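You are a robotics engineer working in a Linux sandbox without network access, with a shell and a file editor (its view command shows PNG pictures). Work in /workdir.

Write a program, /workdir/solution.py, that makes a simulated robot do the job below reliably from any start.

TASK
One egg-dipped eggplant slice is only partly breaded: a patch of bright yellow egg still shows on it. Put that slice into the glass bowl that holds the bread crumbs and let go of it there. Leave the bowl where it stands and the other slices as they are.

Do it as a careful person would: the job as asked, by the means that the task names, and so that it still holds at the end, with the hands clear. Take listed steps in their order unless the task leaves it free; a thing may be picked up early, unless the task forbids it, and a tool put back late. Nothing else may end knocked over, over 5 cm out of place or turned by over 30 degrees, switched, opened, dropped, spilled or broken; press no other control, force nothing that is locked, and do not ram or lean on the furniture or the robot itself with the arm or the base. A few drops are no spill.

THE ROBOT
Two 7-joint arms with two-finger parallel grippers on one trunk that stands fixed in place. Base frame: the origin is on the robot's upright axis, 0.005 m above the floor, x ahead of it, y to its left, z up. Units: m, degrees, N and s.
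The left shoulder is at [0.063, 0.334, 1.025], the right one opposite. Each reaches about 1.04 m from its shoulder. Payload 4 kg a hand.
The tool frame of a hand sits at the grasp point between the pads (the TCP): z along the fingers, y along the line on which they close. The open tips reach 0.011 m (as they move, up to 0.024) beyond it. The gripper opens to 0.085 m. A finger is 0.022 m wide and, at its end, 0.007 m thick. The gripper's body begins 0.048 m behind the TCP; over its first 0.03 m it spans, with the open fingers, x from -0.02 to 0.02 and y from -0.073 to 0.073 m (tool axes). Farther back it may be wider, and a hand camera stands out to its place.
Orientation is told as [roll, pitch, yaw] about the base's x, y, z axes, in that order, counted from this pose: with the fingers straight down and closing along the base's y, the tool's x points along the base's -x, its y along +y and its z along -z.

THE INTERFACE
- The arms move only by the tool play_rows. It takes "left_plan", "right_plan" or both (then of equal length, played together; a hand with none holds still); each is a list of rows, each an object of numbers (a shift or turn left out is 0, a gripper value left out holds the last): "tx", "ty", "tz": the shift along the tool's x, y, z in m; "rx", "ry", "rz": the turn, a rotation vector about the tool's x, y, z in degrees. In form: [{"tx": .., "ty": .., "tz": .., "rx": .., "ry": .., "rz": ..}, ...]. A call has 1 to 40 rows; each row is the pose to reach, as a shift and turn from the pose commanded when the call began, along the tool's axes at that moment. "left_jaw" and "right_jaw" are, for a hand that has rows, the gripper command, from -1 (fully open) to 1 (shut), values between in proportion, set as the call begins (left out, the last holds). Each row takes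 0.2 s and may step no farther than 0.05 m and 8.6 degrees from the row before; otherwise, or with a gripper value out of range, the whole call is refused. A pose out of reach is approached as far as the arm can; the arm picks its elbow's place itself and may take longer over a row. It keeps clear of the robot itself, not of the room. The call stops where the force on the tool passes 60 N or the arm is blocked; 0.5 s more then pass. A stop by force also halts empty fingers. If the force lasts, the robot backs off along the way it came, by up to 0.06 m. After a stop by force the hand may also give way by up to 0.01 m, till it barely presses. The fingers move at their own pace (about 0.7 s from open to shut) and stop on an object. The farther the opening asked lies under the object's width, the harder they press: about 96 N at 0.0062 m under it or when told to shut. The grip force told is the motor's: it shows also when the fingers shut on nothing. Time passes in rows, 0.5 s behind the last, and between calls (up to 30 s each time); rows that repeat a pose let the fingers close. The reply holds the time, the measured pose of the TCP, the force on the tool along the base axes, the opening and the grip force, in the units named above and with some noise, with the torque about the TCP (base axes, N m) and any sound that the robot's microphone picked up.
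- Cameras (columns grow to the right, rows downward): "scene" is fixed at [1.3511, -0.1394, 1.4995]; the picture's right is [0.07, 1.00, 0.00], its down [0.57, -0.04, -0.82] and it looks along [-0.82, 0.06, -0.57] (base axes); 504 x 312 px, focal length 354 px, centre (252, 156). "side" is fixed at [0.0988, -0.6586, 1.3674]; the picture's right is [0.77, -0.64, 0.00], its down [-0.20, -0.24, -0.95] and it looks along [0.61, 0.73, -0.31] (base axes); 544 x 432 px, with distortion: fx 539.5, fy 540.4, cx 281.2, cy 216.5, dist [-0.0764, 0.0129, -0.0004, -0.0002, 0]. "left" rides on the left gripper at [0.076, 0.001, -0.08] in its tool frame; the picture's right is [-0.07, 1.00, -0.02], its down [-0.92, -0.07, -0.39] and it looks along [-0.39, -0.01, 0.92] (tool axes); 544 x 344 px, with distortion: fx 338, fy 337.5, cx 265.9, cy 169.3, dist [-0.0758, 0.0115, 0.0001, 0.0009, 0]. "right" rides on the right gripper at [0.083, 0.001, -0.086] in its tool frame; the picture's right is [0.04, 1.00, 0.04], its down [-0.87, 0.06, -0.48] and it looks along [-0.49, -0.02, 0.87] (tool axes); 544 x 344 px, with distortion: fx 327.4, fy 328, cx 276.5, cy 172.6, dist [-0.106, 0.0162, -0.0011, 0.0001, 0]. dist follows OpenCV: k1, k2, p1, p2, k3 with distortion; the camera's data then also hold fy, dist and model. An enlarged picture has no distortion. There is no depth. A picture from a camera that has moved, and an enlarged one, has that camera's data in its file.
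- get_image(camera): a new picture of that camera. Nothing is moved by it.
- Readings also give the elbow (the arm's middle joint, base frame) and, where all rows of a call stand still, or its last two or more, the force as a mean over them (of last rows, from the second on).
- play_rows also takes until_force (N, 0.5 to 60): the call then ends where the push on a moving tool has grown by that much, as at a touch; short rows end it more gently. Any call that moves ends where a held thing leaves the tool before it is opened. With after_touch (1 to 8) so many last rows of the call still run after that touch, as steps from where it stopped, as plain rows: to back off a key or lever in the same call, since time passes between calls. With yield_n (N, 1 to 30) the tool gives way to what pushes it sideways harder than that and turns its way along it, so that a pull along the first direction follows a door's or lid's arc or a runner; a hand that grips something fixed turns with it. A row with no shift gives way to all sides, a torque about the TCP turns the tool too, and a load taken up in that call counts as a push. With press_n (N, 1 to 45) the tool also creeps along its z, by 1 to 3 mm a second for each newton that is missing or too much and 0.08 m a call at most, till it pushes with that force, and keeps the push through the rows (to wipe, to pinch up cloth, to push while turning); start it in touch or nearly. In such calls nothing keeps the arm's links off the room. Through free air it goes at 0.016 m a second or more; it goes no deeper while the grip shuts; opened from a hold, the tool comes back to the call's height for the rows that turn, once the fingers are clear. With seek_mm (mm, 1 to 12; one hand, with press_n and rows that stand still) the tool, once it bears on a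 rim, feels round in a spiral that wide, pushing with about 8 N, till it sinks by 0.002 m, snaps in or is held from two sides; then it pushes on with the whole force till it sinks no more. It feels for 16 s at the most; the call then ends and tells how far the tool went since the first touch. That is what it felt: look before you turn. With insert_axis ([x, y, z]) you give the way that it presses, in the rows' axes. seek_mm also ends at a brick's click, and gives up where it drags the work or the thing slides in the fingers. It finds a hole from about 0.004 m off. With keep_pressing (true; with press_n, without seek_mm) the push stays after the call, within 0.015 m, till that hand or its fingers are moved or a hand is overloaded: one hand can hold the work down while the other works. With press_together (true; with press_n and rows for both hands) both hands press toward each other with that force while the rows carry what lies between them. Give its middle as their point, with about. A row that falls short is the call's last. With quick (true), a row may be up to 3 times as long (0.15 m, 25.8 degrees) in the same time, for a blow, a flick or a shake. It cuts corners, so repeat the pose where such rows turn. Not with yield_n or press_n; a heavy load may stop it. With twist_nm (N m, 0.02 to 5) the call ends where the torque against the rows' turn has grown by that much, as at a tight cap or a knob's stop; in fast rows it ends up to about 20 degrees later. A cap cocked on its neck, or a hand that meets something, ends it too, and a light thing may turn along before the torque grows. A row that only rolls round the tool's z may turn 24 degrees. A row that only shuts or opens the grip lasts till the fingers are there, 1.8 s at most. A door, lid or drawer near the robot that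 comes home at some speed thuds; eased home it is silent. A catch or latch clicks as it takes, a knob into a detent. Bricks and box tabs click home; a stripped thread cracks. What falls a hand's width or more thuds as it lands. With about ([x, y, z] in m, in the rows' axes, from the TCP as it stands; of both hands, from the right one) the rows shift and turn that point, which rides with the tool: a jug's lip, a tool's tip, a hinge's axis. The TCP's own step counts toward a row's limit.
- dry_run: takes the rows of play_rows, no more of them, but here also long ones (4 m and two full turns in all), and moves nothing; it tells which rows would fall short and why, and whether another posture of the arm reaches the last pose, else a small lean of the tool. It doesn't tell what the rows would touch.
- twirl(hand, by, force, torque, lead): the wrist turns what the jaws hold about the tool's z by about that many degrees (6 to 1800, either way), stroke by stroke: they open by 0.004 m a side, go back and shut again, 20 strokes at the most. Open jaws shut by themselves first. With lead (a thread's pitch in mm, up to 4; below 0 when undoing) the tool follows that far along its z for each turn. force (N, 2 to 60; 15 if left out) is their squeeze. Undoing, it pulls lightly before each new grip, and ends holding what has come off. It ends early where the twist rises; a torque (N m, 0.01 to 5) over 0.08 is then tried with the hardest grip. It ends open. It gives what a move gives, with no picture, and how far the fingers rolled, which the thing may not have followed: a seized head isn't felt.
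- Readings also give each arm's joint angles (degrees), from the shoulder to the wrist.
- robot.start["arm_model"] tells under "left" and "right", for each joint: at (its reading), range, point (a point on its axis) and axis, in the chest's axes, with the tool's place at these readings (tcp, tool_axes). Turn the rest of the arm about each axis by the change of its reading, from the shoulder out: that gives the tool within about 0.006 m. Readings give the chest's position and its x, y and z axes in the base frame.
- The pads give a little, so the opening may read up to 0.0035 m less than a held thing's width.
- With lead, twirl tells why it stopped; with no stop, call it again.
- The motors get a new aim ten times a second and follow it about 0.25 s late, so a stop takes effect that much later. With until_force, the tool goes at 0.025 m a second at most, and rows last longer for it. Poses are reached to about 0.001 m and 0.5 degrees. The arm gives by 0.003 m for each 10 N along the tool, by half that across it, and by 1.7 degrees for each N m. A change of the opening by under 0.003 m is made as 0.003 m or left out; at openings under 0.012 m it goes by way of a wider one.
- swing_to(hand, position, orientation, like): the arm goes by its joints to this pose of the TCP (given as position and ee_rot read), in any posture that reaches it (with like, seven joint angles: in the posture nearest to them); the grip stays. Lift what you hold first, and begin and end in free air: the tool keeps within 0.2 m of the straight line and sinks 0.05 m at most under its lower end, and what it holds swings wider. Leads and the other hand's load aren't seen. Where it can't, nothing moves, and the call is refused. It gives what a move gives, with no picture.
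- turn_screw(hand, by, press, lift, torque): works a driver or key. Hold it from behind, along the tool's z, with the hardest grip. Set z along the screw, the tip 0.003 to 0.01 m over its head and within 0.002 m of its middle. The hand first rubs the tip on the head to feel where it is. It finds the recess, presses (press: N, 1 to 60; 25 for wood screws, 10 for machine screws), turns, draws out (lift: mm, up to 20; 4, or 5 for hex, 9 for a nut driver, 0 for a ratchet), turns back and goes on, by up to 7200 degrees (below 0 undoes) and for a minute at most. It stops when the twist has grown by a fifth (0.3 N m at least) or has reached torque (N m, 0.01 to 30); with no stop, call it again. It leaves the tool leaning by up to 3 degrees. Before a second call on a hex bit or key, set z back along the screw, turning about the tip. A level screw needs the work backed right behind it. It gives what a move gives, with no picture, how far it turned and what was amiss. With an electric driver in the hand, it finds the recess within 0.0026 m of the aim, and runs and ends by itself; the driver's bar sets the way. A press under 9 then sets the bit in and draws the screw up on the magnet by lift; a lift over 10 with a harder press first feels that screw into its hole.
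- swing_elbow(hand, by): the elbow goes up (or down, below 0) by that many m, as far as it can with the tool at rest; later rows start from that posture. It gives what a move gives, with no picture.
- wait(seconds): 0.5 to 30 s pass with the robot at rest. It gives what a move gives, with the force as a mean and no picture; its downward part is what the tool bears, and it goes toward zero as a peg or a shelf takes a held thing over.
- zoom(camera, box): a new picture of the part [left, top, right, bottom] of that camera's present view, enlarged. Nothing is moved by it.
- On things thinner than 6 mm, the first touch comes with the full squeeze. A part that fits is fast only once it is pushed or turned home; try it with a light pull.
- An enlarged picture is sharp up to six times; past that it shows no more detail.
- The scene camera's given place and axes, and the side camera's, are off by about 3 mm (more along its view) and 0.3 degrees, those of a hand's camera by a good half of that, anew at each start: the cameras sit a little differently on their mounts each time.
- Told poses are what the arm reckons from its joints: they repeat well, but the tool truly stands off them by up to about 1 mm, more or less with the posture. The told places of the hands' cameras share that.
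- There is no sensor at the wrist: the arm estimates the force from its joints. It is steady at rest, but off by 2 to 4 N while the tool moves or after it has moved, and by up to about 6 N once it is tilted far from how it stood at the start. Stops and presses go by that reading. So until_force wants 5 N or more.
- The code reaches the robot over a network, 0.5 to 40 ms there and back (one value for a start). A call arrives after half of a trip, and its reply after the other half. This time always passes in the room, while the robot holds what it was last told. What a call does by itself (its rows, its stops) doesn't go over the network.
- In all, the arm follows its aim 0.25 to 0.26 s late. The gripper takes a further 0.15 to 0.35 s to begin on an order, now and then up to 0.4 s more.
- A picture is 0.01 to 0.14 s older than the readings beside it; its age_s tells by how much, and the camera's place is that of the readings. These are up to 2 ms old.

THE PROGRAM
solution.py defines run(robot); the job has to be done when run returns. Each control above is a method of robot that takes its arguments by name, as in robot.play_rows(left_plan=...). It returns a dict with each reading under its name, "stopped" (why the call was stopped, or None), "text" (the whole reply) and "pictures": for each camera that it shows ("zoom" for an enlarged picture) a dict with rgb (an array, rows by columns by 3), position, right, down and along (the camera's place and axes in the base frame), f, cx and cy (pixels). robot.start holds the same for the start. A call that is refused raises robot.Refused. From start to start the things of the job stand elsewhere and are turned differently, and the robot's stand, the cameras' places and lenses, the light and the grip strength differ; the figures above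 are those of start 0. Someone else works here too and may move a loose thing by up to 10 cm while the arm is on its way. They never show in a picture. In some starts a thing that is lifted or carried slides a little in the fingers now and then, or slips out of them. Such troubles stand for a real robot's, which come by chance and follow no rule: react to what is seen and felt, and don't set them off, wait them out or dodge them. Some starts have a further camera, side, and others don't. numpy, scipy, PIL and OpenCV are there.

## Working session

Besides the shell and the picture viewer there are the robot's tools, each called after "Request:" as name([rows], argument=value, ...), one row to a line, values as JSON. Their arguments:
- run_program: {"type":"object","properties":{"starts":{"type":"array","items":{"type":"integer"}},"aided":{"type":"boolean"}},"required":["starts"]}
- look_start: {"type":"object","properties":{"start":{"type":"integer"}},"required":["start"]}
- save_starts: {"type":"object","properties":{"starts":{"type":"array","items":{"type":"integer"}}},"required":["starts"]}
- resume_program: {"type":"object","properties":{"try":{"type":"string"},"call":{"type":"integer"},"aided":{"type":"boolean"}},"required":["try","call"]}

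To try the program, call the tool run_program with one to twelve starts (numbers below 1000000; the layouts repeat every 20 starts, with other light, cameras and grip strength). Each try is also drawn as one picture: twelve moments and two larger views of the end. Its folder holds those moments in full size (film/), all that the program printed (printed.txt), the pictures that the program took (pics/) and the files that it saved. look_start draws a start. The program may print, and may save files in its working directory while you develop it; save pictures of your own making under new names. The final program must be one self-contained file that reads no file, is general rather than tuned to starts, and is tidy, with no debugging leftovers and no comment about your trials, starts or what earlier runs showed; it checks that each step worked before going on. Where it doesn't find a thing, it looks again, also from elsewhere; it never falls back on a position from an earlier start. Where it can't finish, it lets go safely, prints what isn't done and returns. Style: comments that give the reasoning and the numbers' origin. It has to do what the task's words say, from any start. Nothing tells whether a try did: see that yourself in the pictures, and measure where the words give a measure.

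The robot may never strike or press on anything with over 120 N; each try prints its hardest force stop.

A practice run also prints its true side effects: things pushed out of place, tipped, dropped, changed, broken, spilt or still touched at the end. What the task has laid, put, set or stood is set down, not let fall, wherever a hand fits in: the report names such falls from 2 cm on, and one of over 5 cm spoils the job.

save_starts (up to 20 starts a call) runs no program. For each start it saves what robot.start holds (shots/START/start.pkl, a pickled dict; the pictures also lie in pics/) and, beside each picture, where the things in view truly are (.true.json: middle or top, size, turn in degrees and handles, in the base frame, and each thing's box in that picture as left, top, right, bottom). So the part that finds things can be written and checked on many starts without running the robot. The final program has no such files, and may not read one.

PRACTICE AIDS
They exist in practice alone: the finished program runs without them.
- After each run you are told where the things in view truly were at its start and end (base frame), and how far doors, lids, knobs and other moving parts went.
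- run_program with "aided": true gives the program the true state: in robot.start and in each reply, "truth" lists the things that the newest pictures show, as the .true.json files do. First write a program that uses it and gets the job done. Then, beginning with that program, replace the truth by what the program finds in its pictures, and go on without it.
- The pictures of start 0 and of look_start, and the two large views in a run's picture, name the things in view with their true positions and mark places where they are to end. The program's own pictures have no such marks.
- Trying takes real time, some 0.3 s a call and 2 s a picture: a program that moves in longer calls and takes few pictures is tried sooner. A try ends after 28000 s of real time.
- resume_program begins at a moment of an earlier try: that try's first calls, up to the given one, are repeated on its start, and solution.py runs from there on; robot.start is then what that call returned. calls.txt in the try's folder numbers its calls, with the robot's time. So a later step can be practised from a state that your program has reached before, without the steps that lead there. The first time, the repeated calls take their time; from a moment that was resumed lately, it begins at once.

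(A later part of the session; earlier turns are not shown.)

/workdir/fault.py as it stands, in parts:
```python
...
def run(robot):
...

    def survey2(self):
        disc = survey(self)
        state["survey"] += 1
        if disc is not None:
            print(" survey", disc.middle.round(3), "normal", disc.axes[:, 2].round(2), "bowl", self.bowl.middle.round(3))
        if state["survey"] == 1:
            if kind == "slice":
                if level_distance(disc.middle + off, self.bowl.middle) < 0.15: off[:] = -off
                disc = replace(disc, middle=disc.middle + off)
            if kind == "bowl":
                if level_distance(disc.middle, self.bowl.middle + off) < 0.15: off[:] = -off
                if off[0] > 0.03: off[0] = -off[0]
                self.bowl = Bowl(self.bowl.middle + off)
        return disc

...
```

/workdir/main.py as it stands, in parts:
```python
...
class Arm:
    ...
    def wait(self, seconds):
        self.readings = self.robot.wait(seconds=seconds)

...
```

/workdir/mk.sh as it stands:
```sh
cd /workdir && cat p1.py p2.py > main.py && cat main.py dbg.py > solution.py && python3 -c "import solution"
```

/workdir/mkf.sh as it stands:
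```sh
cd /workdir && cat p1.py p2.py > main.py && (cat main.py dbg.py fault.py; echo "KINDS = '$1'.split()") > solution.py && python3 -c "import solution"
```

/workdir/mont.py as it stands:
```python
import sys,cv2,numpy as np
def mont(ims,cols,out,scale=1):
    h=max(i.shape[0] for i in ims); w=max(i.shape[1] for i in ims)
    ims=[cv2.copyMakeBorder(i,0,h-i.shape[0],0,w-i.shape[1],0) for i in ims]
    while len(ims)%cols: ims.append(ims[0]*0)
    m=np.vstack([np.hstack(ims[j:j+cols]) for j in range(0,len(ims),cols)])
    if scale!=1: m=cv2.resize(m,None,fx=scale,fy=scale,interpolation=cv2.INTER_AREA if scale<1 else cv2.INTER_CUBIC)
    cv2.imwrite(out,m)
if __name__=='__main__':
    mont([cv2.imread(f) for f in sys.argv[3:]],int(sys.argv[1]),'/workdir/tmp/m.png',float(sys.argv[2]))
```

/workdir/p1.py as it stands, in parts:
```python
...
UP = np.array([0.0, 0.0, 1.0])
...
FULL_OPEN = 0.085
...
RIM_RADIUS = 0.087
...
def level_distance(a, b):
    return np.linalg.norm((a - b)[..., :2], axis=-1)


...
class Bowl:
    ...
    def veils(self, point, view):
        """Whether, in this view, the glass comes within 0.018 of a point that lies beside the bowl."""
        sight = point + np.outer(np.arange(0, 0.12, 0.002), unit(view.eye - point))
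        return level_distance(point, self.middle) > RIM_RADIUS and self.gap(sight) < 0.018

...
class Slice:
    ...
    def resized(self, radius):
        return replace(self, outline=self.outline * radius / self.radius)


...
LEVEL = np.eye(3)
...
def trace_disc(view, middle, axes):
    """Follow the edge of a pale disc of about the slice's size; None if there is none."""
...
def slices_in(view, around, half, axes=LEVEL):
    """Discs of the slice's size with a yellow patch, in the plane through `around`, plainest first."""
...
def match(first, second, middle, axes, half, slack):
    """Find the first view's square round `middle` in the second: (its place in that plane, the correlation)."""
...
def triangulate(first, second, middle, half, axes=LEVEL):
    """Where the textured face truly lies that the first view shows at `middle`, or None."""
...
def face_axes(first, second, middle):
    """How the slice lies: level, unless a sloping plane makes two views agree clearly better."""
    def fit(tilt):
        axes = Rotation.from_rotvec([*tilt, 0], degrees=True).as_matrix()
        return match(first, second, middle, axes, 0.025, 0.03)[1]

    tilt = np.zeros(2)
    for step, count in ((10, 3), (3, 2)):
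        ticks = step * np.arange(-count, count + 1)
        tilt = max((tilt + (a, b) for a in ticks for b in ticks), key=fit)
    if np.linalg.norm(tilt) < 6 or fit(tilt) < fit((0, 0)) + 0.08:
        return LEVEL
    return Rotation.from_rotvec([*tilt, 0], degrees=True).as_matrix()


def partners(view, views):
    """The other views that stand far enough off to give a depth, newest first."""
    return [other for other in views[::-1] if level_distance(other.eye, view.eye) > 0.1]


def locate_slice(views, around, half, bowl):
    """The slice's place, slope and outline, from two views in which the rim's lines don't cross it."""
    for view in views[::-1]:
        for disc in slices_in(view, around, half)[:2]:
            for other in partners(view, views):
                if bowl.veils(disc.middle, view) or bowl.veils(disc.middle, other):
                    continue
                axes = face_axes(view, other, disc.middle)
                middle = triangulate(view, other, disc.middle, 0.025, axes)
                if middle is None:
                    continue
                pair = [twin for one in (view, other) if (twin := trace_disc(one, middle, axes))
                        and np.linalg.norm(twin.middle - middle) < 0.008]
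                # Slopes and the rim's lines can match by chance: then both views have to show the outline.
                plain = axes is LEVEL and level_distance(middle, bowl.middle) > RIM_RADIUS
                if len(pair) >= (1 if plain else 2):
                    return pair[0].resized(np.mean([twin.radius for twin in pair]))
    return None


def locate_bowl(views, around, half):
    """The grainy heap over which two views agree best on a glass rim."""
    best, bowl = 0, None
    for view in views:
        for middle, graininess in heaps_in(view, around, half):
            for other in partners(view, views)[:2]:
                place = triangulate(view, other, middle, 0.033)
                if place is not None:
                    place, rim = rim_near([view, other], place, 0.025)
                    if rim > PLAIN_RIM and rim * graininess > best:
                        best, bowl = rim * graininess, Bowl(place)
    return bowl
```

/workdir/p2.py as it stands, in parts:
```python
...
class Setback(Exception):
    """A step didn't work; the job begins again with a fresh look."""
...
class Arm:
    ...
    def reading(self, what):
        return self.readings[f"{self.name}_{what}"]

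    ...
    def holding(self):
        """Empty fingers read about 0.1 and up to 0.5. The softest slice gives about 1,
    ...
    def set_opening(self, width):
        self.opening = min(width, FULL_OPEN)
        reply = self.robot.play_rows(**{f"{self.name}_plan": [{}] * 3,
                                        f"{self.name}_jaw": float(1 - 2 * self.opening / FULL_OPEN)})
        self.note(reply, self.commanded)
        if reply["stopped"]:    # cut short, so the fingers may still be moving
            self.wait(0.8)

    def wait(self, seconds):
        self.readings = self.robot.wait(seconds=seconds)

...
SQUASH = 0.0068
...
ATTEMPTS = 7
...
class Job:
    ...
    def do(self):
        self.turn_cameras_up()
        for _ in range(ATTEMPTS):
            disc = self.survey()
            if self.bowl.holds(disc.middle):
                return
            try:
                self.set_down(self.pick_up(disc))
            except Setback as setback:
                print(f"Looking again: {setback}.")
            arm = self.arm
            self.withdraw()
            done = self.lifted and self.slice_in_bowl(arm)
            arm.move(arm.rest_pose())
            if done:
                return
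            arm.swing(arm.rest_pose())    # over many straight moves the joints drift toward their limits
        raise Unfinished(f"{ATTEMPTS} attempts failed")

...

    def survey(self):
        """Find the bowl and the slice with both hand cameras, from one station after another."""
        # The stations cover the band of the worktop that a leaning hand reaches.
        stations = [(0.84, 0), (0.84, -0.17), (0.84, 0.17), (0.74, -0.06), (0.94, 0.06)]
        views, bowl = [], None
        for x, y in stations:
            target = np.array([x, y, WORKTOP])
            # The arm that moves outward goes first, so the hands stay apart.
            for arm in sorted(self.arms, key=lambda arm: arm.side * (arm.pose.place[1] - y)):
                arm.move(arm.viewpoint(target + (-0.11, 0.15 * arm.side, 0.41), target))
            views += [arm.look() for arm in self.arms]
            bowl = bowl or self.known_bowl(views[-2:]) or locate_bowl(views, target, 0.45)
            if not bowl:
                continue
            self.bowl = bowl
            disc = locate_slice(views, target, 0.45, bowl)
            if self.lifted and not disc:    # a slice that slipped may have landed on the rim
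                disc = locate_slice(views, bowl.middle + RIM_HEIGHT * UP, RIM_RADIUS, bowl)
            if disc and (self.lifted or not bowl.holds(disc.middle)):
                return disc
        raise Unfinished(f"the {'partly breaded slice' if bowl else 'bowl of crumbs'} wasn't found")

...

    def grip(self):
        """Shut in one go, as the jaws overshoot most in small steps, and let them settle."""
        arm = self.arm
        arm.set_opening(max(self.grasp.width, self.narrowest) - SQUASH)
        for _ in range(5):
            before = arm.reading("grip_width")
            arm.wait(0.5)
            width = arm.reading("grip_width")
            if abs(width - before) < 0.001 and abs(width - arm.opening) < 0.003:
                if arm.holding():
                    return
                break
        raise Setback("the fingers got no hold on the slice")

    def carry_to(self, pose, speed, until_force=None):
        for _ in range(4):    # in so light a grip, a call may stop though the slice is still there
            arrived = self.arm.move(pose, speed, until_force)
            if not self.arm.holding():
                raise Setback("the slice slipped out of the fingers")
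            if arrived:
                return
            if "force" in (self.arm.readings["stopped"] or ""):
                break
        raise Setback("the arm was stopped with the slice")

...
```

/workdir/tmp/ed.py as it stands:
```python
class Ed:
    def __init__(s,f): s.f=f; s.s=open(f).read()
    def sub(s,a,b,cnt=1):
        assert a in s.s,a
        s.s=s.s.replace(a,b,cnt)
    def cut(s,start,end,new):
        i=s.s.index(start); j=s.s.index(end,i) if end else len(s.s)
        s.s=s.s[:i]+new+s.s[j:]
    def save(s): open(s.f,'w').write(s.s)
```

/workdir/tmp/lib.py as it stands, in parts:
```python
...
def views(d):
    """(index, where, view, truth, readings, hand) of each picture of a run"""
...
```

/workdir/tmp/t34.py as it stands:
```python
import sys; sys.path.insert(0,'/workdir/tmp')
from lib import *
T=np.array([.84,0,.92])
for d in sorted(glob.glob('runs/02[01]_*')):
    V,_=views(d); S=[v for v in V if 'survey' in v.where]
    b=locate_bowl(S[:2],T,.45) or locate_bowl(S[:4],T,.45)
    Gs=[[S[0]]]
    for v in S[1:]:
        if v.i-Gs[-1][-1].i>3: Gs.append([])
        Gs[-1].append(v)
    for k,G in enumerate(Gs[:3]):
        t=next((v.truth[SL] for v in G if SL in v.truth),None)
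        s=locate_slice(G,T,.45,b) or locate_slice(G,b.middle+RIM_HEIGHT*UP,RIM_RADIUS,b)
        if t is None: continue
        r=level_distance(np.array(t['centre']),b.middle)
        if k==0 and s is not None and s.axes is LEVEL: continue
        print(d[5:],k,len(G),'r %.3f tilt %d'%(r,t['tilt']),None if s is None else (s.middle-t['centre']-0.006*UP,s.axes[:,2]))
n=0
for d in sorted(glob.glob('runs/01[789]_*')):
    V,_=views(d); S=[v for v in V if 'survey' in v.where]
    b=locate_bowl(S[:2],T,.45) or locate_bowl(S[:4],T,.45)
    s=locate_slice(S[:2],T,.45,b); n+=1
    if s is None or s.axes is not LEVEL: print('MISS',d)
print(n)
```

View /workdir/tmp/o.png

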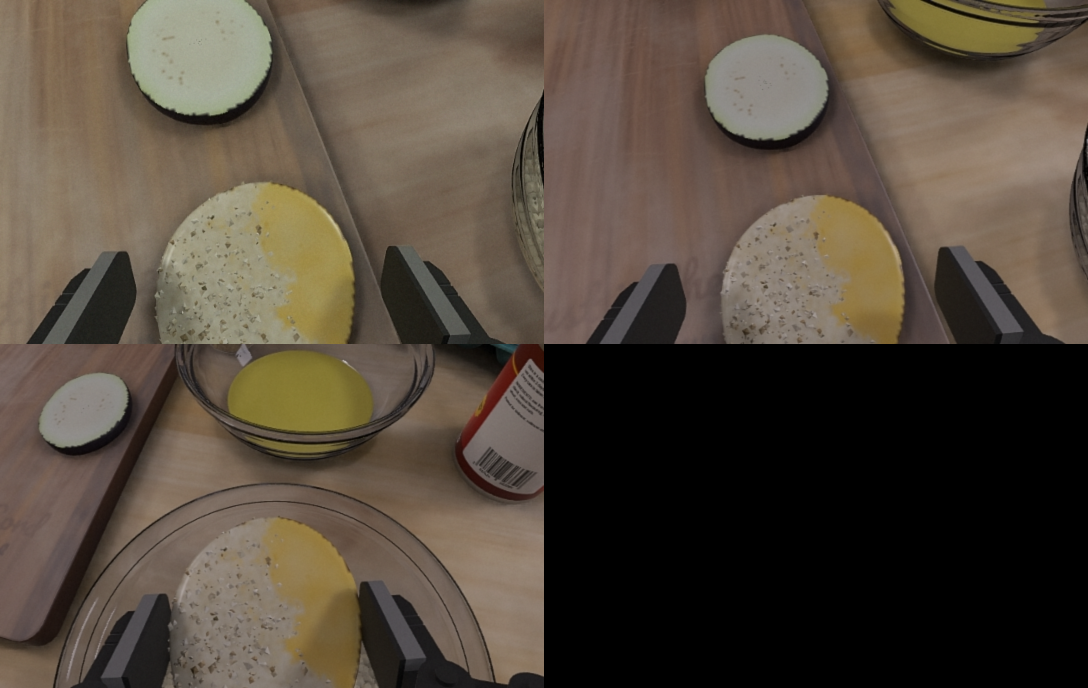

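```bash
cd /workdir && cat > tmp/t38.py <<'EOF'
import sys; sys.path.insert(0,'/workdir/tmp')
from lib import *
for f in sorted(sum((glob.glob('runs/'+a+'_*/log.pkl') for a in sys.argv[1:]),[])):
    L=pickle.load(open(f,'rb')); out=[]; h=None
    for n,kw,r,w in L:
        if h is None:
            if 'grip' in w and n=='play_rows':
                h='left' if 'left_plan' in kw else 'right'; out.append('ask %.1f:'%((1-kw[h+'_jaw'])*42.5))
            else: continue
        elif h+'_jaw' in kw: break
        if 'time' in r: out.append('%.1f/%.1f%s'%(1000*r[h+'_grip_width'],r[h+'_finger_force'],'!' if 'left the' in (r['stopped'] or '') else ''))
    print(f[14:-8],*out[:8])
EOF
python3 tmp/t38.py 017 018 023; cat > tmp/t39.py <<'EOF'
import sys; sys.path.insert(0,'/workdir/tmp')
from lib import *
V,_=views('runs/023_start11215'); G=V[:4]; T=np.array([.84,-.17,.92])
for v in G[::-1]:
    for disc in slices_in(v,T,.45)[:1]:
        for o in partners(v,G):
            ax=face_axes(v,o,disc.middle); m=triangulate(v,o,disc.middle,.025,ax)
            print('  ',round(v.eye[1],2),round(o.eye[1],2),ax[:,2],m,'fit %.2f level %.2f'%(match(v,o,disc.middle,ax,.025,.03)[1],match(v,o,disc.middle,LEVEL,.025,.03)[1]))
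mont([v.picture['rgb'][...,::-1] for v in G],2,'tmp/o.png',.8)
EOF
python3 tmp/t39.py
```

```text
51 ask 65.4: 66.5/3.1 66.5/3.0 66.5/2.6 66.5/2.2 66.5/3.1 66.5/2.5
52 ask 67.9: 68.9/2.0 68.5/2.2 68.5/1.6 68.5/0.8 68.5/2.0 68.5/1.1
53 ask 64.7: 66.5/1.7 66.5/2.4 66.5/1.8 66.5/1.8 66.5/2.4 66.5/2.5
54 ask 65.3: 65.7/2.6 65.7/2.7 65.7/2.1 65.7/2.4 65.7/2.3 65.7/2.3
55
56 ask 66.6: 67.6/3.2! 67.6/2.7 67.6/1.9 67.6/2.7 67.6/2.0 67.6/2.4 67.6/2.3
57 ask 65.4: 65.9/2.6 65.9/2.7 65.9/2.0 65.9/2.2 65.9/1.7 65.9/1.6
58 ask 65.5: 66.6/4.4 66.6/4.3 66.6/4.1 66.6/4.0 66.6/3.8 66.6/4.6
59 ask 66.1: 67.3/1.9 67.3/2.0 66.7/1.3 66.7/1.5 66.7/1.5 66.7/1.1
60 ask 65.3: 66.5/4.0 66.5/4.2 66.5/3.1 66.5/3.5 66.5/2.8 66.5/4.7
61 ask 65.6: 64.4/4.5 64.4/4.2 64.4/3.2 64.4/2.1 64.4/2.9 64.4/3.9
63 ask 66.4: 66.8/2.0 66.4/2.0 66.4/1.2 66.4/1.4 66.4/1.6 66.8/2.2!
102 ask 64.6: 64.0/4.5 64.0/4.5 64.0/3.2 64.0/3.3 64.0/3.4 64.0/3.8
104 ask 65.7: 66.4/2.0! 66.4/2.2 66.4/1.8 66.4/1.7 66.4/1.9 66.4/2.0 66.4/2.1
105 ask 65.4: 66.0/2.6 66.0/2.8 66.0/1.8 66.0/1.6 66.0/2.3 66.0/2.5
106 ask 65.4: 66.0/4.2 66.0/4.7 66.0/3.3 66.0/4.0 66.0/4.7 66.0/4.9
107 ask 65.9: 66.9/1.6! 66.9/0.8 66.9/1.4 66.9/0.8 66.9/0.4 66.9/1.2 66.9/0.9
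108 ask 65.2: 66.1/2.9 66.1/2.6 66.1/2.3 66.1/3.0 66.1/2.0 66.1/2.5
109 ask 65.5: 65.7/2.4 66.1/2.5 65.7/1.7 65.7/1.6 65.7/1.9 65.7/1.9
110 ask 65.3: 65.9/2.7 65.9/2.1 65.6/0.8 65.6/1.2 65.6/1.0 65.6/1.9!
115 ask 65.0: 66.3/4.6 66.3/4.0 66.3/3.9 66.3/4.4 66.3/4.5 66.3/4.6
134 ask 64.2: 64.4/2.0 64.9/1.8 64.4/1.8 64.4/1.0 64.4/1.6 64.4/1.0 64.4/1.4!
135 ask 65.4: 66.0/2.9 66.0/3.3 66.0/2.3 66.0/2.5 66.0/2.5 65.5/2.9!
55 ask 66.0: 67.2/3.1 67.2/3.4 66.9/3.2 66.9/3.7 66.9/3.0 66.9/3.4
10199 ask 65.8: 69.9/0.1! 65.9/3.9 65.9/3.9 65.9/3.3 65.9/3.4 65.9/3.7 65.9/3.6
11215 ask 65.4: 66.3/4.3 66.3/4.3 66.3/3.5 66.3/4.4 66.3/3.7 66.3/4.5
1200 ask 65.3: 65.5/1.8 65.5/2.4 65.5/1.6 65.5/1.3 65.5/2.1 65.5/2.8
12327 ask 64.8: 63.6/2.8 65.7/1.5 65.2/1.4 65.2/0.9 65.2/0.8 65.2/1.4 65.2/1.2
2341 ask 66.7: 64.7/2.3 64.7/2.2 64.4/1.6 67.6/0.1! 67.3/0.1 67.3/0.1 67.3/0.1
3463 ask 66.5: 65.5/3.5 65.5/4.0 65.1/3.0 65.1/3.5 65.1/3.5 65.1/4.5
4571 ask 65.1: 66.0/2.3 66.0/2.4 66.0/1.9 66.0/1.6 66.0/1.9 66.0/1.8
5692 ask 66.9: 67.5/3.2 68.9/0.9 61.3/12.3 67.5/4.3 67.2/1.2 67.2/1.4! 67.2/1.4
6713 ask 65.2: 65.5/3.0 65.5/2.6 65.5/2.4 65.5/2.0 65.5/2.4 65.5/3.5
7836 ask 66.1: 67.2/3.3 67.2/4.3 67.2/3.7 67.2/3.5 67.2/3.7 67.2/3.2
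8957 ask 66.0: 67.3/2.5 67.3/3.1 67.3/1.9 67.3/1.4 67.3/1.8 67.3/2.3
9078 ask 65.4: 66.2/5.2 66.2/4.9 65.9/5.1 65.9/4.0 65.9/4.8 65.9/5.3
   -0.32 -0.02 [-0.396 -0.379  0.836] None fit 0.63 level 0.49
   -0.32 -0.15 [-0.539 -0.229  0.811] [ 0.827 -0.048  0.952] fit 0.63 level 0.42
   -0.32 0.15 [0. 0. 1.] [ 0.83  -0.039  0.94 ] fit 0.52 level 0.52
   -0.02 -0.32 [0. 0. 1.] [ 0.828 -0.038  0.94 ] fit 0.52 level 0.52
   -0.02 -0.15 [0. 0. 1.] [ 0.829 -0.038  0.937] fit 0.64 level 0.64
   -0.02 0.15 [0. 0. 1.] [ 0.828 -0.038  0.938] fit 0.79 level 0.79
   -0.15 -0.32 [0.052 0.174 0.983] [ 0.83  -0.04   0.942] fit 0.63 level 0.45
   -0.15 -0.02 [0. 0. 1.] [ 0.831 -0.039  0.939] fit 0.65 level 0.65
   -0.15 0.15 [0. 0. 1.] [ 0.831 -0.039  0.939] fit 0.66 level 0.66
   0.15 -0.32 [0. 0. 1.] [ 0.829 -0.037  0.939] fit 0.58 level 0.58
   0.15 -0.02 [0. 0. 1.] [ 0.829 -0.037  0.938] fit 0.77 level 0.77
   0.15 -0.15 [0. 0. 1.] [ 0.829 -0.037  0.939] fit 0.64 level 0.64
```

View /workdir/tmp/o.png

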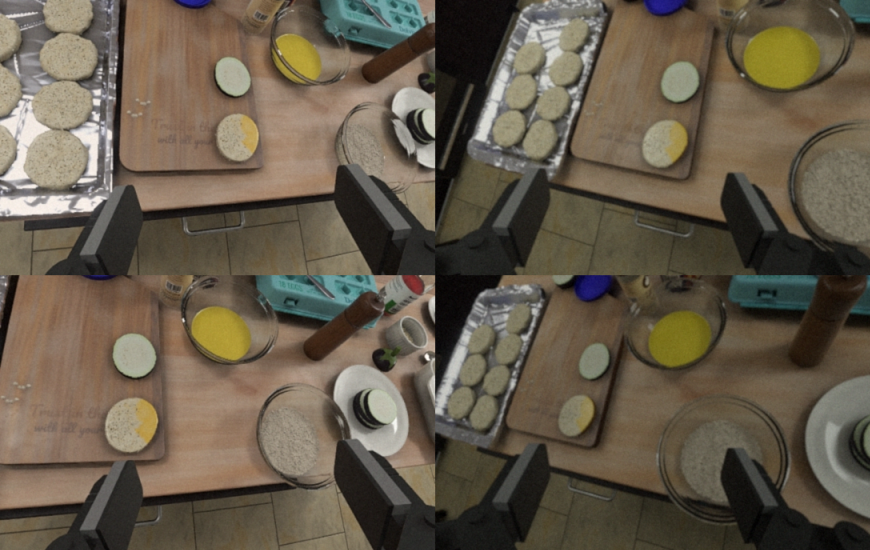

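```bash
cd /workdir && cat > tmp/e26.py <<'EOF'
import sys; sys.path.insert(0,'tmp')
from ed import Ed
e=Ed('p1.py')
e.sub('''    def fit(tilt):
        axes = Rotation.from_rotvec([*tilt, 0], degrees=True).as_matrix()
        return match(first, second, middle, axes, 0.025, 0.03)[1]
''','''    sight = middle - first.eye

    def fit(tilt):
        # A level square, cast along the line of sight, takes the same pixels for every slope.
        normal = Rotation.from_rotvec([*tilt, 0], degrees=True).apply(UP)
        return match(first, second, middle, LEVEL - np.outer(sight, normal) / (sight @ normal), 0.025, 0.03)[1]
''')
e.cut('''    for view in views[::-1]:
        for disc in slices_in''','''def locate_bowl''','''    pairs = [(view, other, disc.middle) for view in views for disc in slices_in(view, around, half)[:1]
             for other in partners(view, views)
             if not (bowl.veils(disc.middle, view) or bowl.veils(disc.middle, other))]
    for view, other, middle in sorted(pairs, key=lambda pair: -match(*pair, LEVEL, 0.025, 0.05)[1]):
        axes = face_axes(view, other, middle)
        middle = triangulate(view, other, middle, 0.025, axes)
        if middle is None:
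            continue
        twins = [twin for one in (view, other) if (twin := trace_disc(one, middle, axes))
                 and np.linalg.norm(twin.middle - middle) < 0.008]
        # Slopes and the rim's lines can match by chance: then both views have to show the outline.
        plain = axes is LEVEL and level_distance(middle, bowl.middle) > RIM_RADIUS
        if len(twins) >= (1 if plain else 2):
            return twins[0].resized(np.mean([twin.radius for twin in twins]))
    return None


''')
e.save()
EOF
python3 tmp/e26.py && sh mk.sh && sed -i "s#glob.glob('runs/01\[789\]_\*')#glob.glob('runs/01[789]_*')+glob.glob('runs/023_*')#; s#runs/02\[01\]_#runs/02[012]_#" tmp/t34.py && python3 tmp/t34.py | sed 's/array//g' | cut -c1-100; python3 tmp/t39.py | grep -v "\[0. 0. 1.\]"
cat > solution.py <<'EOF'
import numpy as np, pickle
def run(robot):
    rng=np.random.default_rng(1); out=[]
    def both(w): return robot.play_rows(left_plan=[{}]*3,right_plan=[{}]*3,left_jaw=float(1-2*w[0]/.085),right_jaw=float(1-2*w[1]/.085))
    for k in range(25):
        w=rng.uniform(0.064,0.068,2); R=[both(w)]+[robot.wait(seconds=0.5) for _ in range(7)]
        for i,h in enumerate(('left','right')):
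            out.append([w[i]]+[r[h+'_grip_width'] for r in R])
        both((.085,.085))
    np.save('jaws.npy',np.array(out))
EOF
```

```text
020_start10 1 2 r 0.124 tilt 23 (([ 0.   , -0.002, -0.002]), ([-0.051, -0.391,  0.919]))
020_start10 2 2 r 0.010 tilt 2 None
020_start11 1 4 r 0.124 tilt 0 (([-0.001,  0.004,  0.001]), ([0., 0., 1.]))
020_start11 2 2 r 0.125 tilt 0 None
020_start12 1 2 r 0.101 tilt 0 None
020_start13 1 4 r 0.109 tilt 48 (([-0.003,  0.006,  0.003]), ([0.   , 0.588, 0.809]))
020_start13 2 2 r 0.014 tilt 1 (([ 0.001, -0.002,  0.001]), ([0., 0., 1.]))
020_start14 1 4 r 0.041 tilt 37 (([-0.001, -0.004,  0.001]), ([-0.217, -0.45 ,  0.866]))
020_start15 1 2 r 0.016 tilt 1 None
020_start16 1 2 r 0.217 tilt 0 (([-0.001, -0.001,  0.   ]), ([0., 0., 1.]))
020_start16 2 2 r 0.018 tilt 2 (([-0.002, -0.001, -0.001]), ([0., 0., 1.]))
020_start17 1 4 r 0.093 tilt 20 (([-0.001, -0.003,  0.003]), ([0., 0., 1.]))
020_start8 1 2 r 0.021 tilt 4 (([ 0.   , -0.   ,  0.007]), ([0., 0., 1.]))
020_start9 1 2 r 0.071 tilt 0 (([-0.   ,  0.002,  0.005]), ([0., 0., 1.]))
021_start11 1 4 r 0.124 tilt 0 (([-0.001,  0.004,  0.001]), ([0., 0., 1.]))
021_start11 2 2 r 0.142 tilt 17 (([ 0.003,  0.002, -0.007]), ([ 0.   , -0.292,  0.956]))
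021_start12 1 4 r 0.103 tilt 0 None
021_start12 2 4 r 0.103 tilt 0 None
021_start17 1 4 r 0.094 tilt 20 (([-0.003, -0.006,  0.006]), ([0., 0., 1.]))
021_start9 1 4 r 0.049 tilt 56 (([ 0.002, -0.001,  0.007]), ([-0.32 , -0.576,  0.753]))
022_start12 1 6 r 0.107 tilt 0 (([ 0.001,  0.001, -0.004]), ([0., 0., 1.]))
022_start24 1 2 r 0.223 tilt 0 (([ 0.002, -0.   ,  0.   ]), ([0., 0., 1.]))
022_start26 1 2 r 0.202 tilt 0 (([-0.005, -0.002,  0.008]), ([0., 0., 1.]))
022_start28 1 2 r 0.162 tilt 0 (([ 0.002, -0.001,  0.003]), ([0., 0., 1.]))
022_start30 1 4 r 0.128 tilt 27 (([-0.001,  0.001,  0.004]), ([-0.051, -0.407,  0.912]))
MISS runs/023_start5692
44
   -0.32 -0.15 [-0.173 -0.173  0.97 ] [ 0.828 -0.045  0.948] fit 0.54 level 0.42
   -0.15 -0.32 [0.121 0.173 0.977] [ 0.83  -0.04   0.942] fit 0.61 level 0.45
```

Request:
run_program(starts=[2341,5692], aided=true)

```text
start 2341: the program ran to its end; ended at 256 s after 225 calls; force stops 0; side effects: none; picture: runs/024_start2341/film.png
truly, at the start (base frame, m): egg-dipped eggplant slice middle [0.856, -0.057, 0.931], turned 62.0 degrees; crumb bowl top [0.813, -0.231, 0.911], turned 176.0 degrees
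truly, at the end (base frame, m): egg-dipped eggplant slice middle [0.856, -0.057, 0.931], turned 62.0 degrees; crumb bowl top [0.813, -0.231, 0.911], turned 176.0 degrees

start 5692: the program ran to its end; ended at 262 s after 225 calls; force stops 0; side effects: none; picture: runs/024_start5692/film.png
truly, at the start (base frame, m): egg-dipped eggplant slice middle [0.884, 0.118, 0.924], turned 68.0 degrees; crumb bowl top [0.885, -0.104, 0.904], turned -81.0 degrees
truly, at the end (base frame, m): egg-dipped eggplant slice middle [0.884, 0.118, 0.924], turned 68.0 degrees; crumb bowl top [0.885, -0.104, 0.904], turned -81.0 degrees
```

```bash
cd /workdir && sh mk.sh && python3 -c "
import numpy as np,glob
np.set_printoptions(precision=1,suppress=True,linewidth=150)
for f in sorted(glob.glob('runs/024_*/jaws.npy')):
    a=np.load(f)*1000; e=a[:,1:]-a[:,:1]
    print(f,'final error pct',np.percentile(e[:,-1],[0,10,50,90,100]))
    odd=np.ptp(e,axis=1)>0.6
    print(odd.sum(),'of',len(e)); print(np.c_[a[odd,0],e[odd]][:10])
"
```

```text
runs/024_start2341/jaws.npy final error pct [-0.4 -0.1  0.3  0.7  0.8]
0 of 50
[]
runs/024_start5692/jaws.npy final error pct [-0.2 -0.1  0.2  0.6  0.8]
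0 of 50
[]
```

```bash
cd /workdir && cat > tmp/t40.py <<'EOF'
import sys; sys.path.insert(0,'/workdir/tmp')
from lib import *
rows=[]
for f in sorted(glob.glob('runs/0[12]*/log.pkl')):
    if f<'runs/016': continue
    L=pickle.load(open(f,'rb'))
    for i,(n,kw,r,w) in enumerate(L):
        if 'grip' in w and n=='play_rows':
            h='left' if 'left_plan' in kw else 'right'; ask=(1-kw[h+'_jaw'])*42.5
            j=i
            while 'grip' in L[j+1][3]: j+=1
            a,b,c=L[i-1][2],L[j][2],L[j+1][2]
            rows.append((1000*b[h+'_grip_width']-ask,f[5:-8],ask,b[h+'_finger_force'],b[h+'_force'][2]-a[h+'_force'][2],1000*(b[h+'_position'][2]-L[i-2][2][h+'_position'][2]),b[h+'_ee_rot'][1],r['time']-a['time'],j-i))
rows.sort()
print(len(rows),'err name ask g dFz dz lean dt waits')
for r in rows[:11]+rows[11::8]: print('%.1f %s %.1f %.1f %.1f %.1f %.0f %.1f %d'%r)
EOF
python3 tmp/t40.py; cat > tmp/t41.py <<'EOF'
import sys; sys.path.insert(0,'/workdir/tmp')
from lib import *
V,_=views('runs/023_start5692'); G=V[:2]; T=np.array([.84,0,.92])
for v in G:
    for disc in slices_in(v,T,.45):
        for o in partners(v,G):
            ax=face_axes(v,o,disc.middle); m=triangulate(v,o,disc.middle,.025,ax)
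            print('  ',round(v.eye[1],2),round(o.eye[1],2),ax[:,2],m,'fit %.2f level %.2f'%(match(v,o,disc.middle,ax,.025,.03)[1],match(v,o,disc.middle,LEVEL,.025,.03)[1]))
EOF
python3 tmp/t41.py
```

```text
78 err name ask g dFz dz lean dt waits
-2.0 023_start2341 66.7 2.2 3.1 7.6 42 1.5 1
-1.2 017_start61 65.6 4.2 2.3 7.3 43 1.7 1
-1.1 022_start30 64.7 6.5 2.2 8.0 44 2.0 1
-1.0 023_start3463 66.5 4.0 2.4 6.6 51 2.0 1
-0.7 021_start11 66.6 3.1 3.2 7.3 42 2.0 1
-0.6 022_start24 65.9 5.7 2.0 5.8 59 1.7 1
-0.6 018_start102 64.6 4.5 2.0 7.8 44 1.9 1
0.0 017_start63 66.4 2.0 2.7 5.9 51 1.5 1
0.0 021_start11 66.8 1.9 0.9 4.0 46 1.7 1
0.1 023_start10199 65.8 3.9 1.4 6.3 41 2.1 2
0.1 019_start5 65.4 2.0 1.9 5.7 52 1.7 1
0.1 020_start10 65.5 1.3 1.7 6.4 44 1.6 1
0.4 020_start11 72.1 0.2 2.5 4.9 59 1.5 4
0.6 021_start18 64.5 2.7 3.1 7.7 42 2.1 1
0.6 018_start135 65.4 3.3 3.0 6.4 44 1.5 1
0.8 019_start0 65.3 4.0 1.2 5.6 51 1.7 1
1.0 017_start56 66.6 1.9 0.7 4.9 59 2.2 2
1.1 022_start26 64.4 2.8 0.4 6.8 50 1.5 1
1.2 018_start55 66.0 3.4 2.2 6.2 42 1.5 1
1.7 020_start12 67.6 2.4 0.7 3.6 60 2.2 2
   0.15 -0.15 [0. 0. 1.] [0.884 0.118 0.933] fit 0.56 level 0.56
   -0.15 0.15 [-0.052 -0.122  0.991] [0.883 0.115 0.936] fit 0.41 level 0.57
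```

```bash
cd /workdir && cat > tmp/e27.py <<'EOF'
import sys; sys.path.insert(0,'tmp')
from ed import Ed
e=Ed('p1.py')
e.sub("def locate_slice(views, around, half, bowl):","def locate_slice(views, around, half, bowl, may_slope=True):")
e.sub("        axes = face_axes(view, other, middle)\n","        axes = face_axes(view, other, middle) if may_slope else LEVEL\n")
e.sub("np.linalg.norm(tilt) < 6 or","np.linalg.norm(tilt) < 11 or")
e.sub('''    if np.linalg.norm(tilt) < 11 or''','''    # The estimate is good to some 10 degrees; propped on the board's edge, the slice slopes by more.
    if np.linalg.norm(tilt) < 11 or''')
e.save()
e=Ed('p2.py')
e.sub('''        for _ in range(ATTEMPTS):
            disc = self.survey()
''','''        for attempt in range(ATTEMPTS):
            disc = self.survey(may_slope=attempt > 0)    # till something goes wrong, the slice lies flat
''')
e.sub("def survey(self):","def survey(self, may_slope):")
e.sub("locate_slice(views, target, 0.45, bowl)","locate_slice(views, target, 0.45, bowl, may_slope)")
e.cut('''    def grip(self):''','''    def carry_to(self''','''    def grip(self):
        """Shut in one go, as the jaws overshoot most in small steps."""
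        arm = self.arm
        for tried in range(3):
            if tried:
                arm.set_opening(FULL_OPEN)
            arm.set_opening(max(self.grasp.width, self.narrowest) - SQUASH)
            if arm.jaws_settle():
                break
        if not arm.holding():
            raise Setback("the fingers got no hold on the slice")

''')
e.sub('''    def wait(self, seconds):''','''    def jaws_settle(self):
        """On a soft thing the jaws may hunt for a few seconds. Tells whether they come to rest
        where asked: if they stick narrower than that, they can spring open later."""
        widths = [self.reading("grip_width")]
        for _ in range(7):
            self.wait(0.5)
            widths.append(self.reading("grip_width"))
            if len(widths) >= 3 and np.ptp(widths[-3:]) < 0.001:
                return -0.0009 < widths[-1] - self.opening < 0.003
        return False

    def wait(self, seconds):''')
e.save()
e=Ed('fault.py')
e.sub("def survey2(self):\n        disc = survey(self)","def survey2(self, may_slope):\n        disc = survey(self, may_slope)")
e.save()
EOF
python3 tmp/e27.py && sh mk.sh
```

```text
(no output)
```

Request:
run_program(starts=[2341,11215,20002,21004,22005,23006,24008,25009,26010,27014,28001,29015])

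```text
start 2341: the program ran to its end; ended at 79 s after 43 calls; force stops 0; side effects: dipped slice was dropped, not set down; egg-dipped eggplant slice was let fall 6 cm into its place; picture: runs/025_start2341/film.png
truly, at the start (base frame, m): egg-dipped eggplant slice middle [0.856, -0.057, 0.931], turned 62.0 degrees; crumb bowl top [0.813, -0.231, 0.911], turned 176.0 degrees
truly, at the end (base frame, m): egg-dipped eggplant slice middle [0.79, -0.22, 0.933], turned 89.0 degrees; crumb bowl top [0.813, -0.231, 0.911], turned 176.0 degrees; glass crumb bowl middle [0.813, -0.231, 0.941], turned 176.0 degrees; raw eggplant slice middle [0.847, -0.525, 0.942], turned 95.0 degrees; raw eggplant slice middle [0.851, -0.522, 0.93], turned 45.0 degrees
truly, parts that move: far cart drawer slides from 0 (shut) to 280 (open) mm: 0 at the start, 0 to 0 on the way, 0 at the end
Looking again: the slice slipped out of the fingers.
Done: the partly breaded slice lies in the bowl of crumbs.
cpu 2

start 11215: the program ran to its end; ended at 76 s after 34 calls; force stops 0; side effects: none; picture: runs/025_start11215/film.png
truly, at the start (base frame, m): egg-dipped eggplant slice middle [0.83, -0.038, 0.933], turned 61.0 degrees; crumb bowl top [0.771, -0.301, 0.912], turned 91.0 degrees
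truly, at the end (base frame, m): egg-dipped eggplant slice middle [0.789, -0.3, 0.933], turned 84.0 degrees; crumb bowl top [0.774, -0.301, 0.912], turned 91.0 degrees; glass crumb bowl middle [0.774, -0.301, 0.942], turned 91.0 degrees; raw eggplant slice middle [0.804, -0.517, 0.943], turned 94.0 degrees; raw eggplant slice middle [0.808, -0.515, 0.931], turned 44.0 degrees; raw eggplant slice middle [0.807, -0.516, 0.919], turned -6.0 degrees; white slice plate middle [0.806, -0.516, 0.917], turned -6.0 degrees; breaded eggplant slice middle [0.856, 0.335, 0.917], turned -5.0 degrees
truly, parts that move: far cart drawer slides from 0 (shut) to 280 (open) mm: 52.1 at the start, 52.1 to 52.1 on the way, 52.1 at the end; egg carton lid turns from 0 (shut) to 150 (open) degrees: -0 at the start, -0 to -0 on the way, -0 at the end
Done: the partly breaded slice lies in the bowl of crumbs.
cpu 4

start 20002: the program ran to its end; ended at 66 s after 30 calls; force stops 0; side effects: none; picture: runs/025_start20002/film.png
truly, at the start (base frame, m): egg-dipped eggplant slice middle [0.871, -0.059, 0.916], turned 62.0 degrees; crumb bowl top [0.84, -0.228, 0.895], turned -1.0 degrees
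truly, at the end (base frame, m): egg-dipped eggplant slice middle [0.852, -0.228, 0.916], turned 91.0 degrees; crumb bowl top [0.84, -0.228, 0.895], turned -1.0 degrees; raw eggplant slice middle [0.849, -0.523, 0.926], turned 93.0 degrees
truly, parts that move: far cart drawer slides from 0 (shut) to 280 (open) mm: 0 at the start, 0 to 0 on the way, 0 at the end; foil seal turns from 0 (shut) to 150 (open) degrees: 12 at the start, 12 to 12 on the way, 12 at the end
Done: the partly breaded slice lies in the bowl of crumbs.
cpu 2

start 21004: the program ran to its end; ended at 65 s after 30 calls; force stops 0; side effects: none; picture: runs/025_start21004/film.png
truly, at the start (base frame, m): egg-dipped eggplant slice middle [0.896, 0.06, 0.929], turned 66.0 degrees; crumb bowl top [0.859, -0.16, 0.909], turned -178.0 degrees
truly, at the end (base frame, m): egg-dipped eggplant slice middle [0.87, -0.158, 0.93], turned 90.0 degrees; crumb bowl top [0.859, -0.16, 0.909], turned -178.0 degrees; raw eggplant slice middle [0.888, -0.405, 0.94], turned 96.0 degrees
truly, parts that move: far cart drawer slides from 0 (shut) to 280 (open) mm: 0 at the start, 0 to 0 on the way, 0 at the end; egg carton lid turns from 0 (shut) to 150 (open) degrees: -0 at the start, -0 to -0 on the way, -0 at the end
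Done: the partly breaded slice lies in the bowl of crumbs.
cpu 2

start 22005: the program ran to its end; ended at 70 s after 30 calls; force stops 0; side effects: none; picture: runs/025_start22005/film.png
truly, at the start (base frame, m): egg-dipped eggplant slice middle [0.841, 0.116, 0.925], turned 75.0 degrees; crumb bowl top [0.83, -0.062, 0.904], turned 178.0 degrees
truly, at the end (base frame, m): egg-dipped eggplant slice middle [0.839, -0.068, 0.926], turned 64.0 degrees; crumb bowl top [0.83, -0.062, 0.904], turned 178.0 degrees; breaded eggplant slice middle [0.805, 0.415, 0.91], turned 3.0 degrees; breaded eggplant slice middle [0.815, 0.518, 0.909], turned 3.0 degrees
truly, parts that move: far cart drawer slides from 0 (shut) to 280 (open) mm: 0 at the start, 0 to 0 on the way, 0 at the end; foil seal turns from 0 (shut) to 150 (open) degrees: 12 at the start, 12 to 12 on the way, 12 at the end
Done: the partly breaded slice lies in the bowl of crumbs.
cpu 2

start 23006: the program ran to its end; ended at 70 s after 31 calls; force stops 0; side effects: none; picture: runs/025_start23006/film.png
truly, at the start (base frame, m): egg-dipped eggplant slice middle [0.861, 0.066, 0.923], turned 70.0 degrees; crumb bowl top [0.842, -0.135, 0.903], turned -93.0 degrees
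truly, at the end (base frame, m): egg-dipped eggplant slice middle [0.855, -0.129, 0.924], turned 97.0 degrees; crumb bowl top [0.842, -0.135, 0.903], turned -93.0 degrees; breaded eggplant slice middle [0.834, 0.351, 0.908], turned 1.0 degrees; breaded eggplant slice middle [0.85, 0.453, 0.907], turned 0.0 degrees; raw eggplant slice middle [0.885, -0.399, 0.934], turned 100.0 degrees
truly, parts that move: far cart drawer slides from 0 (shut) to 280 (open) mm: 0 at the start, 0 to 0 on the way, 0 at the end; egg carton lid turns from 0 (shut) to 150 (open) degrees: -0 at the start, -0 to -0 on the way, -0 at the end
Done: the partly breaded slice lies in the bowl of crumbs.
cpu 2

start 24008: the program ran to its end; ended at 70 s after 30 calls; force stops 0; side effects: none; picture: runs/025_start24008/film.png
truly, at the start (base frame, m): egg-dipped eggplant slice middle [0.829, 0.142, 0.929], turned 76.0 degrees; crumb bowl top [0.807, -0.02, 0.909], turned -85.0 degrees
truly, at the end (base frame, m): egg-dipped eggplant slice middle [0.822, -0.027, 0.93], turned 67.0 degrees; crumb bowl top [0.807, -0.02, 0.909], turned -85.0 degrees; breaded eggplant slice middle [0.782, 0.428, 0.914], turned 17.0 degrees; breaded eggplant slice middle [0.769, 0.521, 0.913], turned 17.0 degrees
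truly, parts that move: far cart drawer slides from 0 (shut) to 280 (open) mm: 0 at the start, 0 to 0 on the way, 0 at the end
Done: the partly breaded slice lies in the bowl of crumbs.
cpu 2

start 25009: the program ran to its end; ended at 69 s after 30 calls; force stops 0; side effects: none; picture: runs/025_start25009/film.png
truly, at the start (base frame, m): egg-dipped eggplant slice middle [0.843, 0.053, 0.933], turned 66.0 degrees; crumb bowl top [0.808, -0.097, 0.913], turned -91.0 degrees
truly, at the end (base frame, m): egg-dipped eggplant slice middle [0.823, -0.104, 0.934], turned 65.0 degrees; crumb bowl top [0.808, -0.097, 0.913], turned -91.0 degrees; raw eggplant slice middle [0.839, -0.41, 0.944], turned 96.0 degrees; raw eggplant slice middle [0.843, -0.407, 0.932], turned 46.0 degrees; raw eggplant slice middle [0.842, -0.409, 0.92], turned -4.0 degrees; breaded eggplant slice middle [0.839, 0.344, 0.918], turned -4.0 degrees; white slice plate middle [0.841, -0.409, 0.918], turned -4.0 degrees; breaded eggplant slice middle [0.86, 0.443, 0.917], turned -4.0 degrees
truly, parts that move: far cart drawer slides from 0 (shut) to 280 (open) mm: 0 at the start, 0 to 0 on the way, 0 at the end; foil seal turns from 0 (shut) to 150 (open) degrees: 12 at the start, 12 to 12 on the way, 12 at the end
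Done: the partly breaded slice lies in the bowl of crumbs.
cpu 2

start 26010: the program ran to its end; ended at 77 s after 37 calls; force stops 0; side effects: none; picture: runs/025_start26010/film.png
truly, at the start (base frame, m): egg-dipped eggplant slice middle [0.837, -0.005, 0.922], turned 61.0 degrees; crumb bowl top [0.804, -0.187, 0.901], turned 3.0 degrees; glass crumb bowl middle [0.804, -0.187, 0.932], turned 3.0 degrees
truly, at the end (base frame, m): egg-dipped eggplant slice middle [0.818, -0.184, 0.922], turned 92.0 degrees; crumb bowl top [0.804, -0.187, 0.901], turned 3.0 degrees; raw eggplant slice middle [0.829, -0.482, 0.933], turned 95.0 degrees; raw eggplant slice middle [0.833, -0.479, 0.921], turned 45.0 degrees; raw eggplant slice middle [0.831, -0.481, 0.909], turned -5.0 degrees; white slice plate middle [0.83, -0.481, 0.906], turned -5.0 degrees; glass crumb bowl middle [0.804, -0.187, 0.932], turned 3.0 degrees
truly, parts that move: far cart drawer slides from 0 (shut) to 280 (open) mm: 0 at the start, 0 to 0 on the way, 0 at the end; foil seal turns from 0 (shut) to 150 (open) degrees: 12 at the start, 12 to 12 on the way, 12 at the end
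Done: the partly breaded slice lies in the bowl of crumbs.
cpu 4

start 27014: the program ran to its end; ended at 68 s after 30 calls; force stops 0; side effects: none; picture: runs/025_start27014/film.png
truly, at the start (base frame, m): egg-dipped eggplant slice middle [0.855, 0.011, 0.928], turned 62.0 degrees; crumb bowl top [0.802, -0.221, 0.908], turned 88.0 degrees
truly, at the end (base frame, m): egg-dipped eggplant slice middle [0.813, -0.216, 0.929], turned 91.0 degrees; crumb bowl top [0.802, -0.221, 0.908], turned 88.0 degrees; raw eggplant slice middle [0.837, -0.461, 0.939], turned 94.0 degrees; glass crumb bowl middle [0.802, -0.221, 0.938], turned 88.0 degrees; raw eggplant slice middle [0.841, -0.459, 0.927], turned 44.0 degrees; raw eggplant slice middle [0.839, -0.461, 0.915], turned -6.0 degrees; white slice plate middle [0.839, -0.46, 0.913], turned -6.0 degrees
truly, parts that move: far cart drawer slides from 0 (shut) to 280 (open) mm: 0 at the start, 0 to 0 on the way, 0 at the end; egg carton lid turns from 0 (shut) to 150 (open) degrees: -0 at the start, -0 to -0 on the way, -0 at the end
Done: the partly breaded slice lies in the bowl of crumbs.
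cpu 2

start 28001: the program ran to its end; ended at 69 s after 30 calls; force stops 0; side effects: none; picture: runs/025_start28001/film.png
truly, at the start (base frame, m): egg-dipped eggplant slice middle [0.856, -0.056, 0.931], turned 62.0 degrees; crumb bowl top [0.814, -0.23, 0.911], turned 176.0 degrees
truly, at the end (base frame, m): egg-dipped eggplant slice middle [0.829, -0.225, 0.932], turned 93.0 degrees; crumb bowl top [0.814, -0.23, 0.911], turned 176.0 degrees; glass crumb bowl middle [0.814, -0.23, 0.941], turned 176.0 degrees; raw eggplant slice middle [0.847, -0.525, 0.942], turned 95.0 degrees; raw eggplant slice middle [0.851, -0.522, 0.93], turned 45.0 degrees
truly, parts that move: far cart drawer slides from 0 (shut) to 280 (open) mm: 0 at the start, 0 to 0 on the way, 0 at the end
Done: the partly breaded slice lies in the bowl of crumbs.
cpu 2

start 29015: the program ran to its end; ended at 82 s after 40 calls; force stops 0; side effects: none; picture: runs/025_start29015/film.png
truly, at the start (base frame, m): egg-dipped eggplant slice middle [0.83, -0.038, 0.933], turned 61.0 degrees; crumb bowl top [0.771, -0.301, 0.912], turned 91.0 degrees
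truly, at the end (base frame, m): egg-dipped eggplant slice middle [0.786, -0.3, 0.933], turned 86.0 degrees; crumb bowl top [0.771, -0.301, 0.912], turned 91.0 degrees; glass crumb bowl middle [0.771, -0.301, 0.942], turned 91.0 degrees; raw eggplant slice middle [0.804, -0.517, 0.943], turned 94.0 degrees; raw eggplant slice middle [0.808, -0.515, 0.931], turned 44.0 degrees; raw eggplant slice middle [0.807, -0.516, 0.919], turned -6.0 degrees; white slice plate middle [0.806, -0.516, 0.917], turned -6.0 degrees; breaded eggplant slice middle [0.856, 0.335, 0.917], turned -5.0 degrees
truly, parts that move: far cart drawer slides from 0 (shut) to 280 (open) mm: 52.1 at the start, 52.1 to 52.1 on the way, 52.1 at the end; egg carton lid turns from 0 (shut) to 150 (open) degrees: -0 at the start, -0 to -0 on the way, -0 at the end
Done: the partly breaded slice lies in the bowl of crumbs.
cpu 3
```

```bash
cd /workdir && python3 tmp/t38.py 025; grep -c "grip/set_opening " runs/025_*/trace.txt | grep -v ":1"
```

```text
11215 ask 65.6: 66.3/4.0 66.3/4.7 66.3/4.1 66.0/3.9 66.0/3.2 66.0/3.4 66.0/4.3!
20002 ask 66.0: 66.8/3.4 66.8/4.0 66.8/3.3 66.8/3.1 66.8/3.0 66.8/3.1 66.8/3.9
21004 ask 65.8: 67.1/2.9 67.1/4.2 67.1/4.1 67.1/3.2 67.1/3.1 67.1/3.3 67.1/3.9
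22005 ask 66.1: 66.7/1.9 66.7/2.5 66.7/2.0 66.7/1.9 66.7/1.9 66.7/1.9 66.7/1.5
23006 ask 65.6: 66.8/5.7! 65.5/2.7 65.5/1.9 65.5/1.9 65.5/1.6 65.5/1.9 65.5/2.0
2341 ask 66.8: 65.5/2.2 65.5/2.2 65.5/2.0
24008 ask 64.9: 66.1/4.3 66.1/4.2 66.4/4.5 66.1/4.1 66.1/4.1 66.1/4.2 66.1/4.2
25009 ask 65.1: 65.9/2.6 65.9/2.2 65.9/2.0 65.9/2.0 65.9/1.7 65.9/0.9 65.9/1.6
26010 ask 65.9: 66.2/1.5 66.2/1.0 66.2/1.3 66.2/0.3 66.2/0.5 66.2/0.6 66.2/1.4
27014 ask 65.6: 64.8/2.0 64.8/3.0 64.8/2.8 64.4/1.8 64.4/2.0 64.4/2.2 64.8/2.9!
28001 ask 65.4: 65.7/1.3 65.7/2.0 65.7/1.0 65.7/1.4 65.7/1.5 65.7/1.4 65.7/1.7
29015 ask 65.9: 64.8/1.4! 64.8/1.7 64.8/1.5 64.8/1.4
runs/025_start2341/trace.txt:5
runs/025_start29015/trace.txt:3
```

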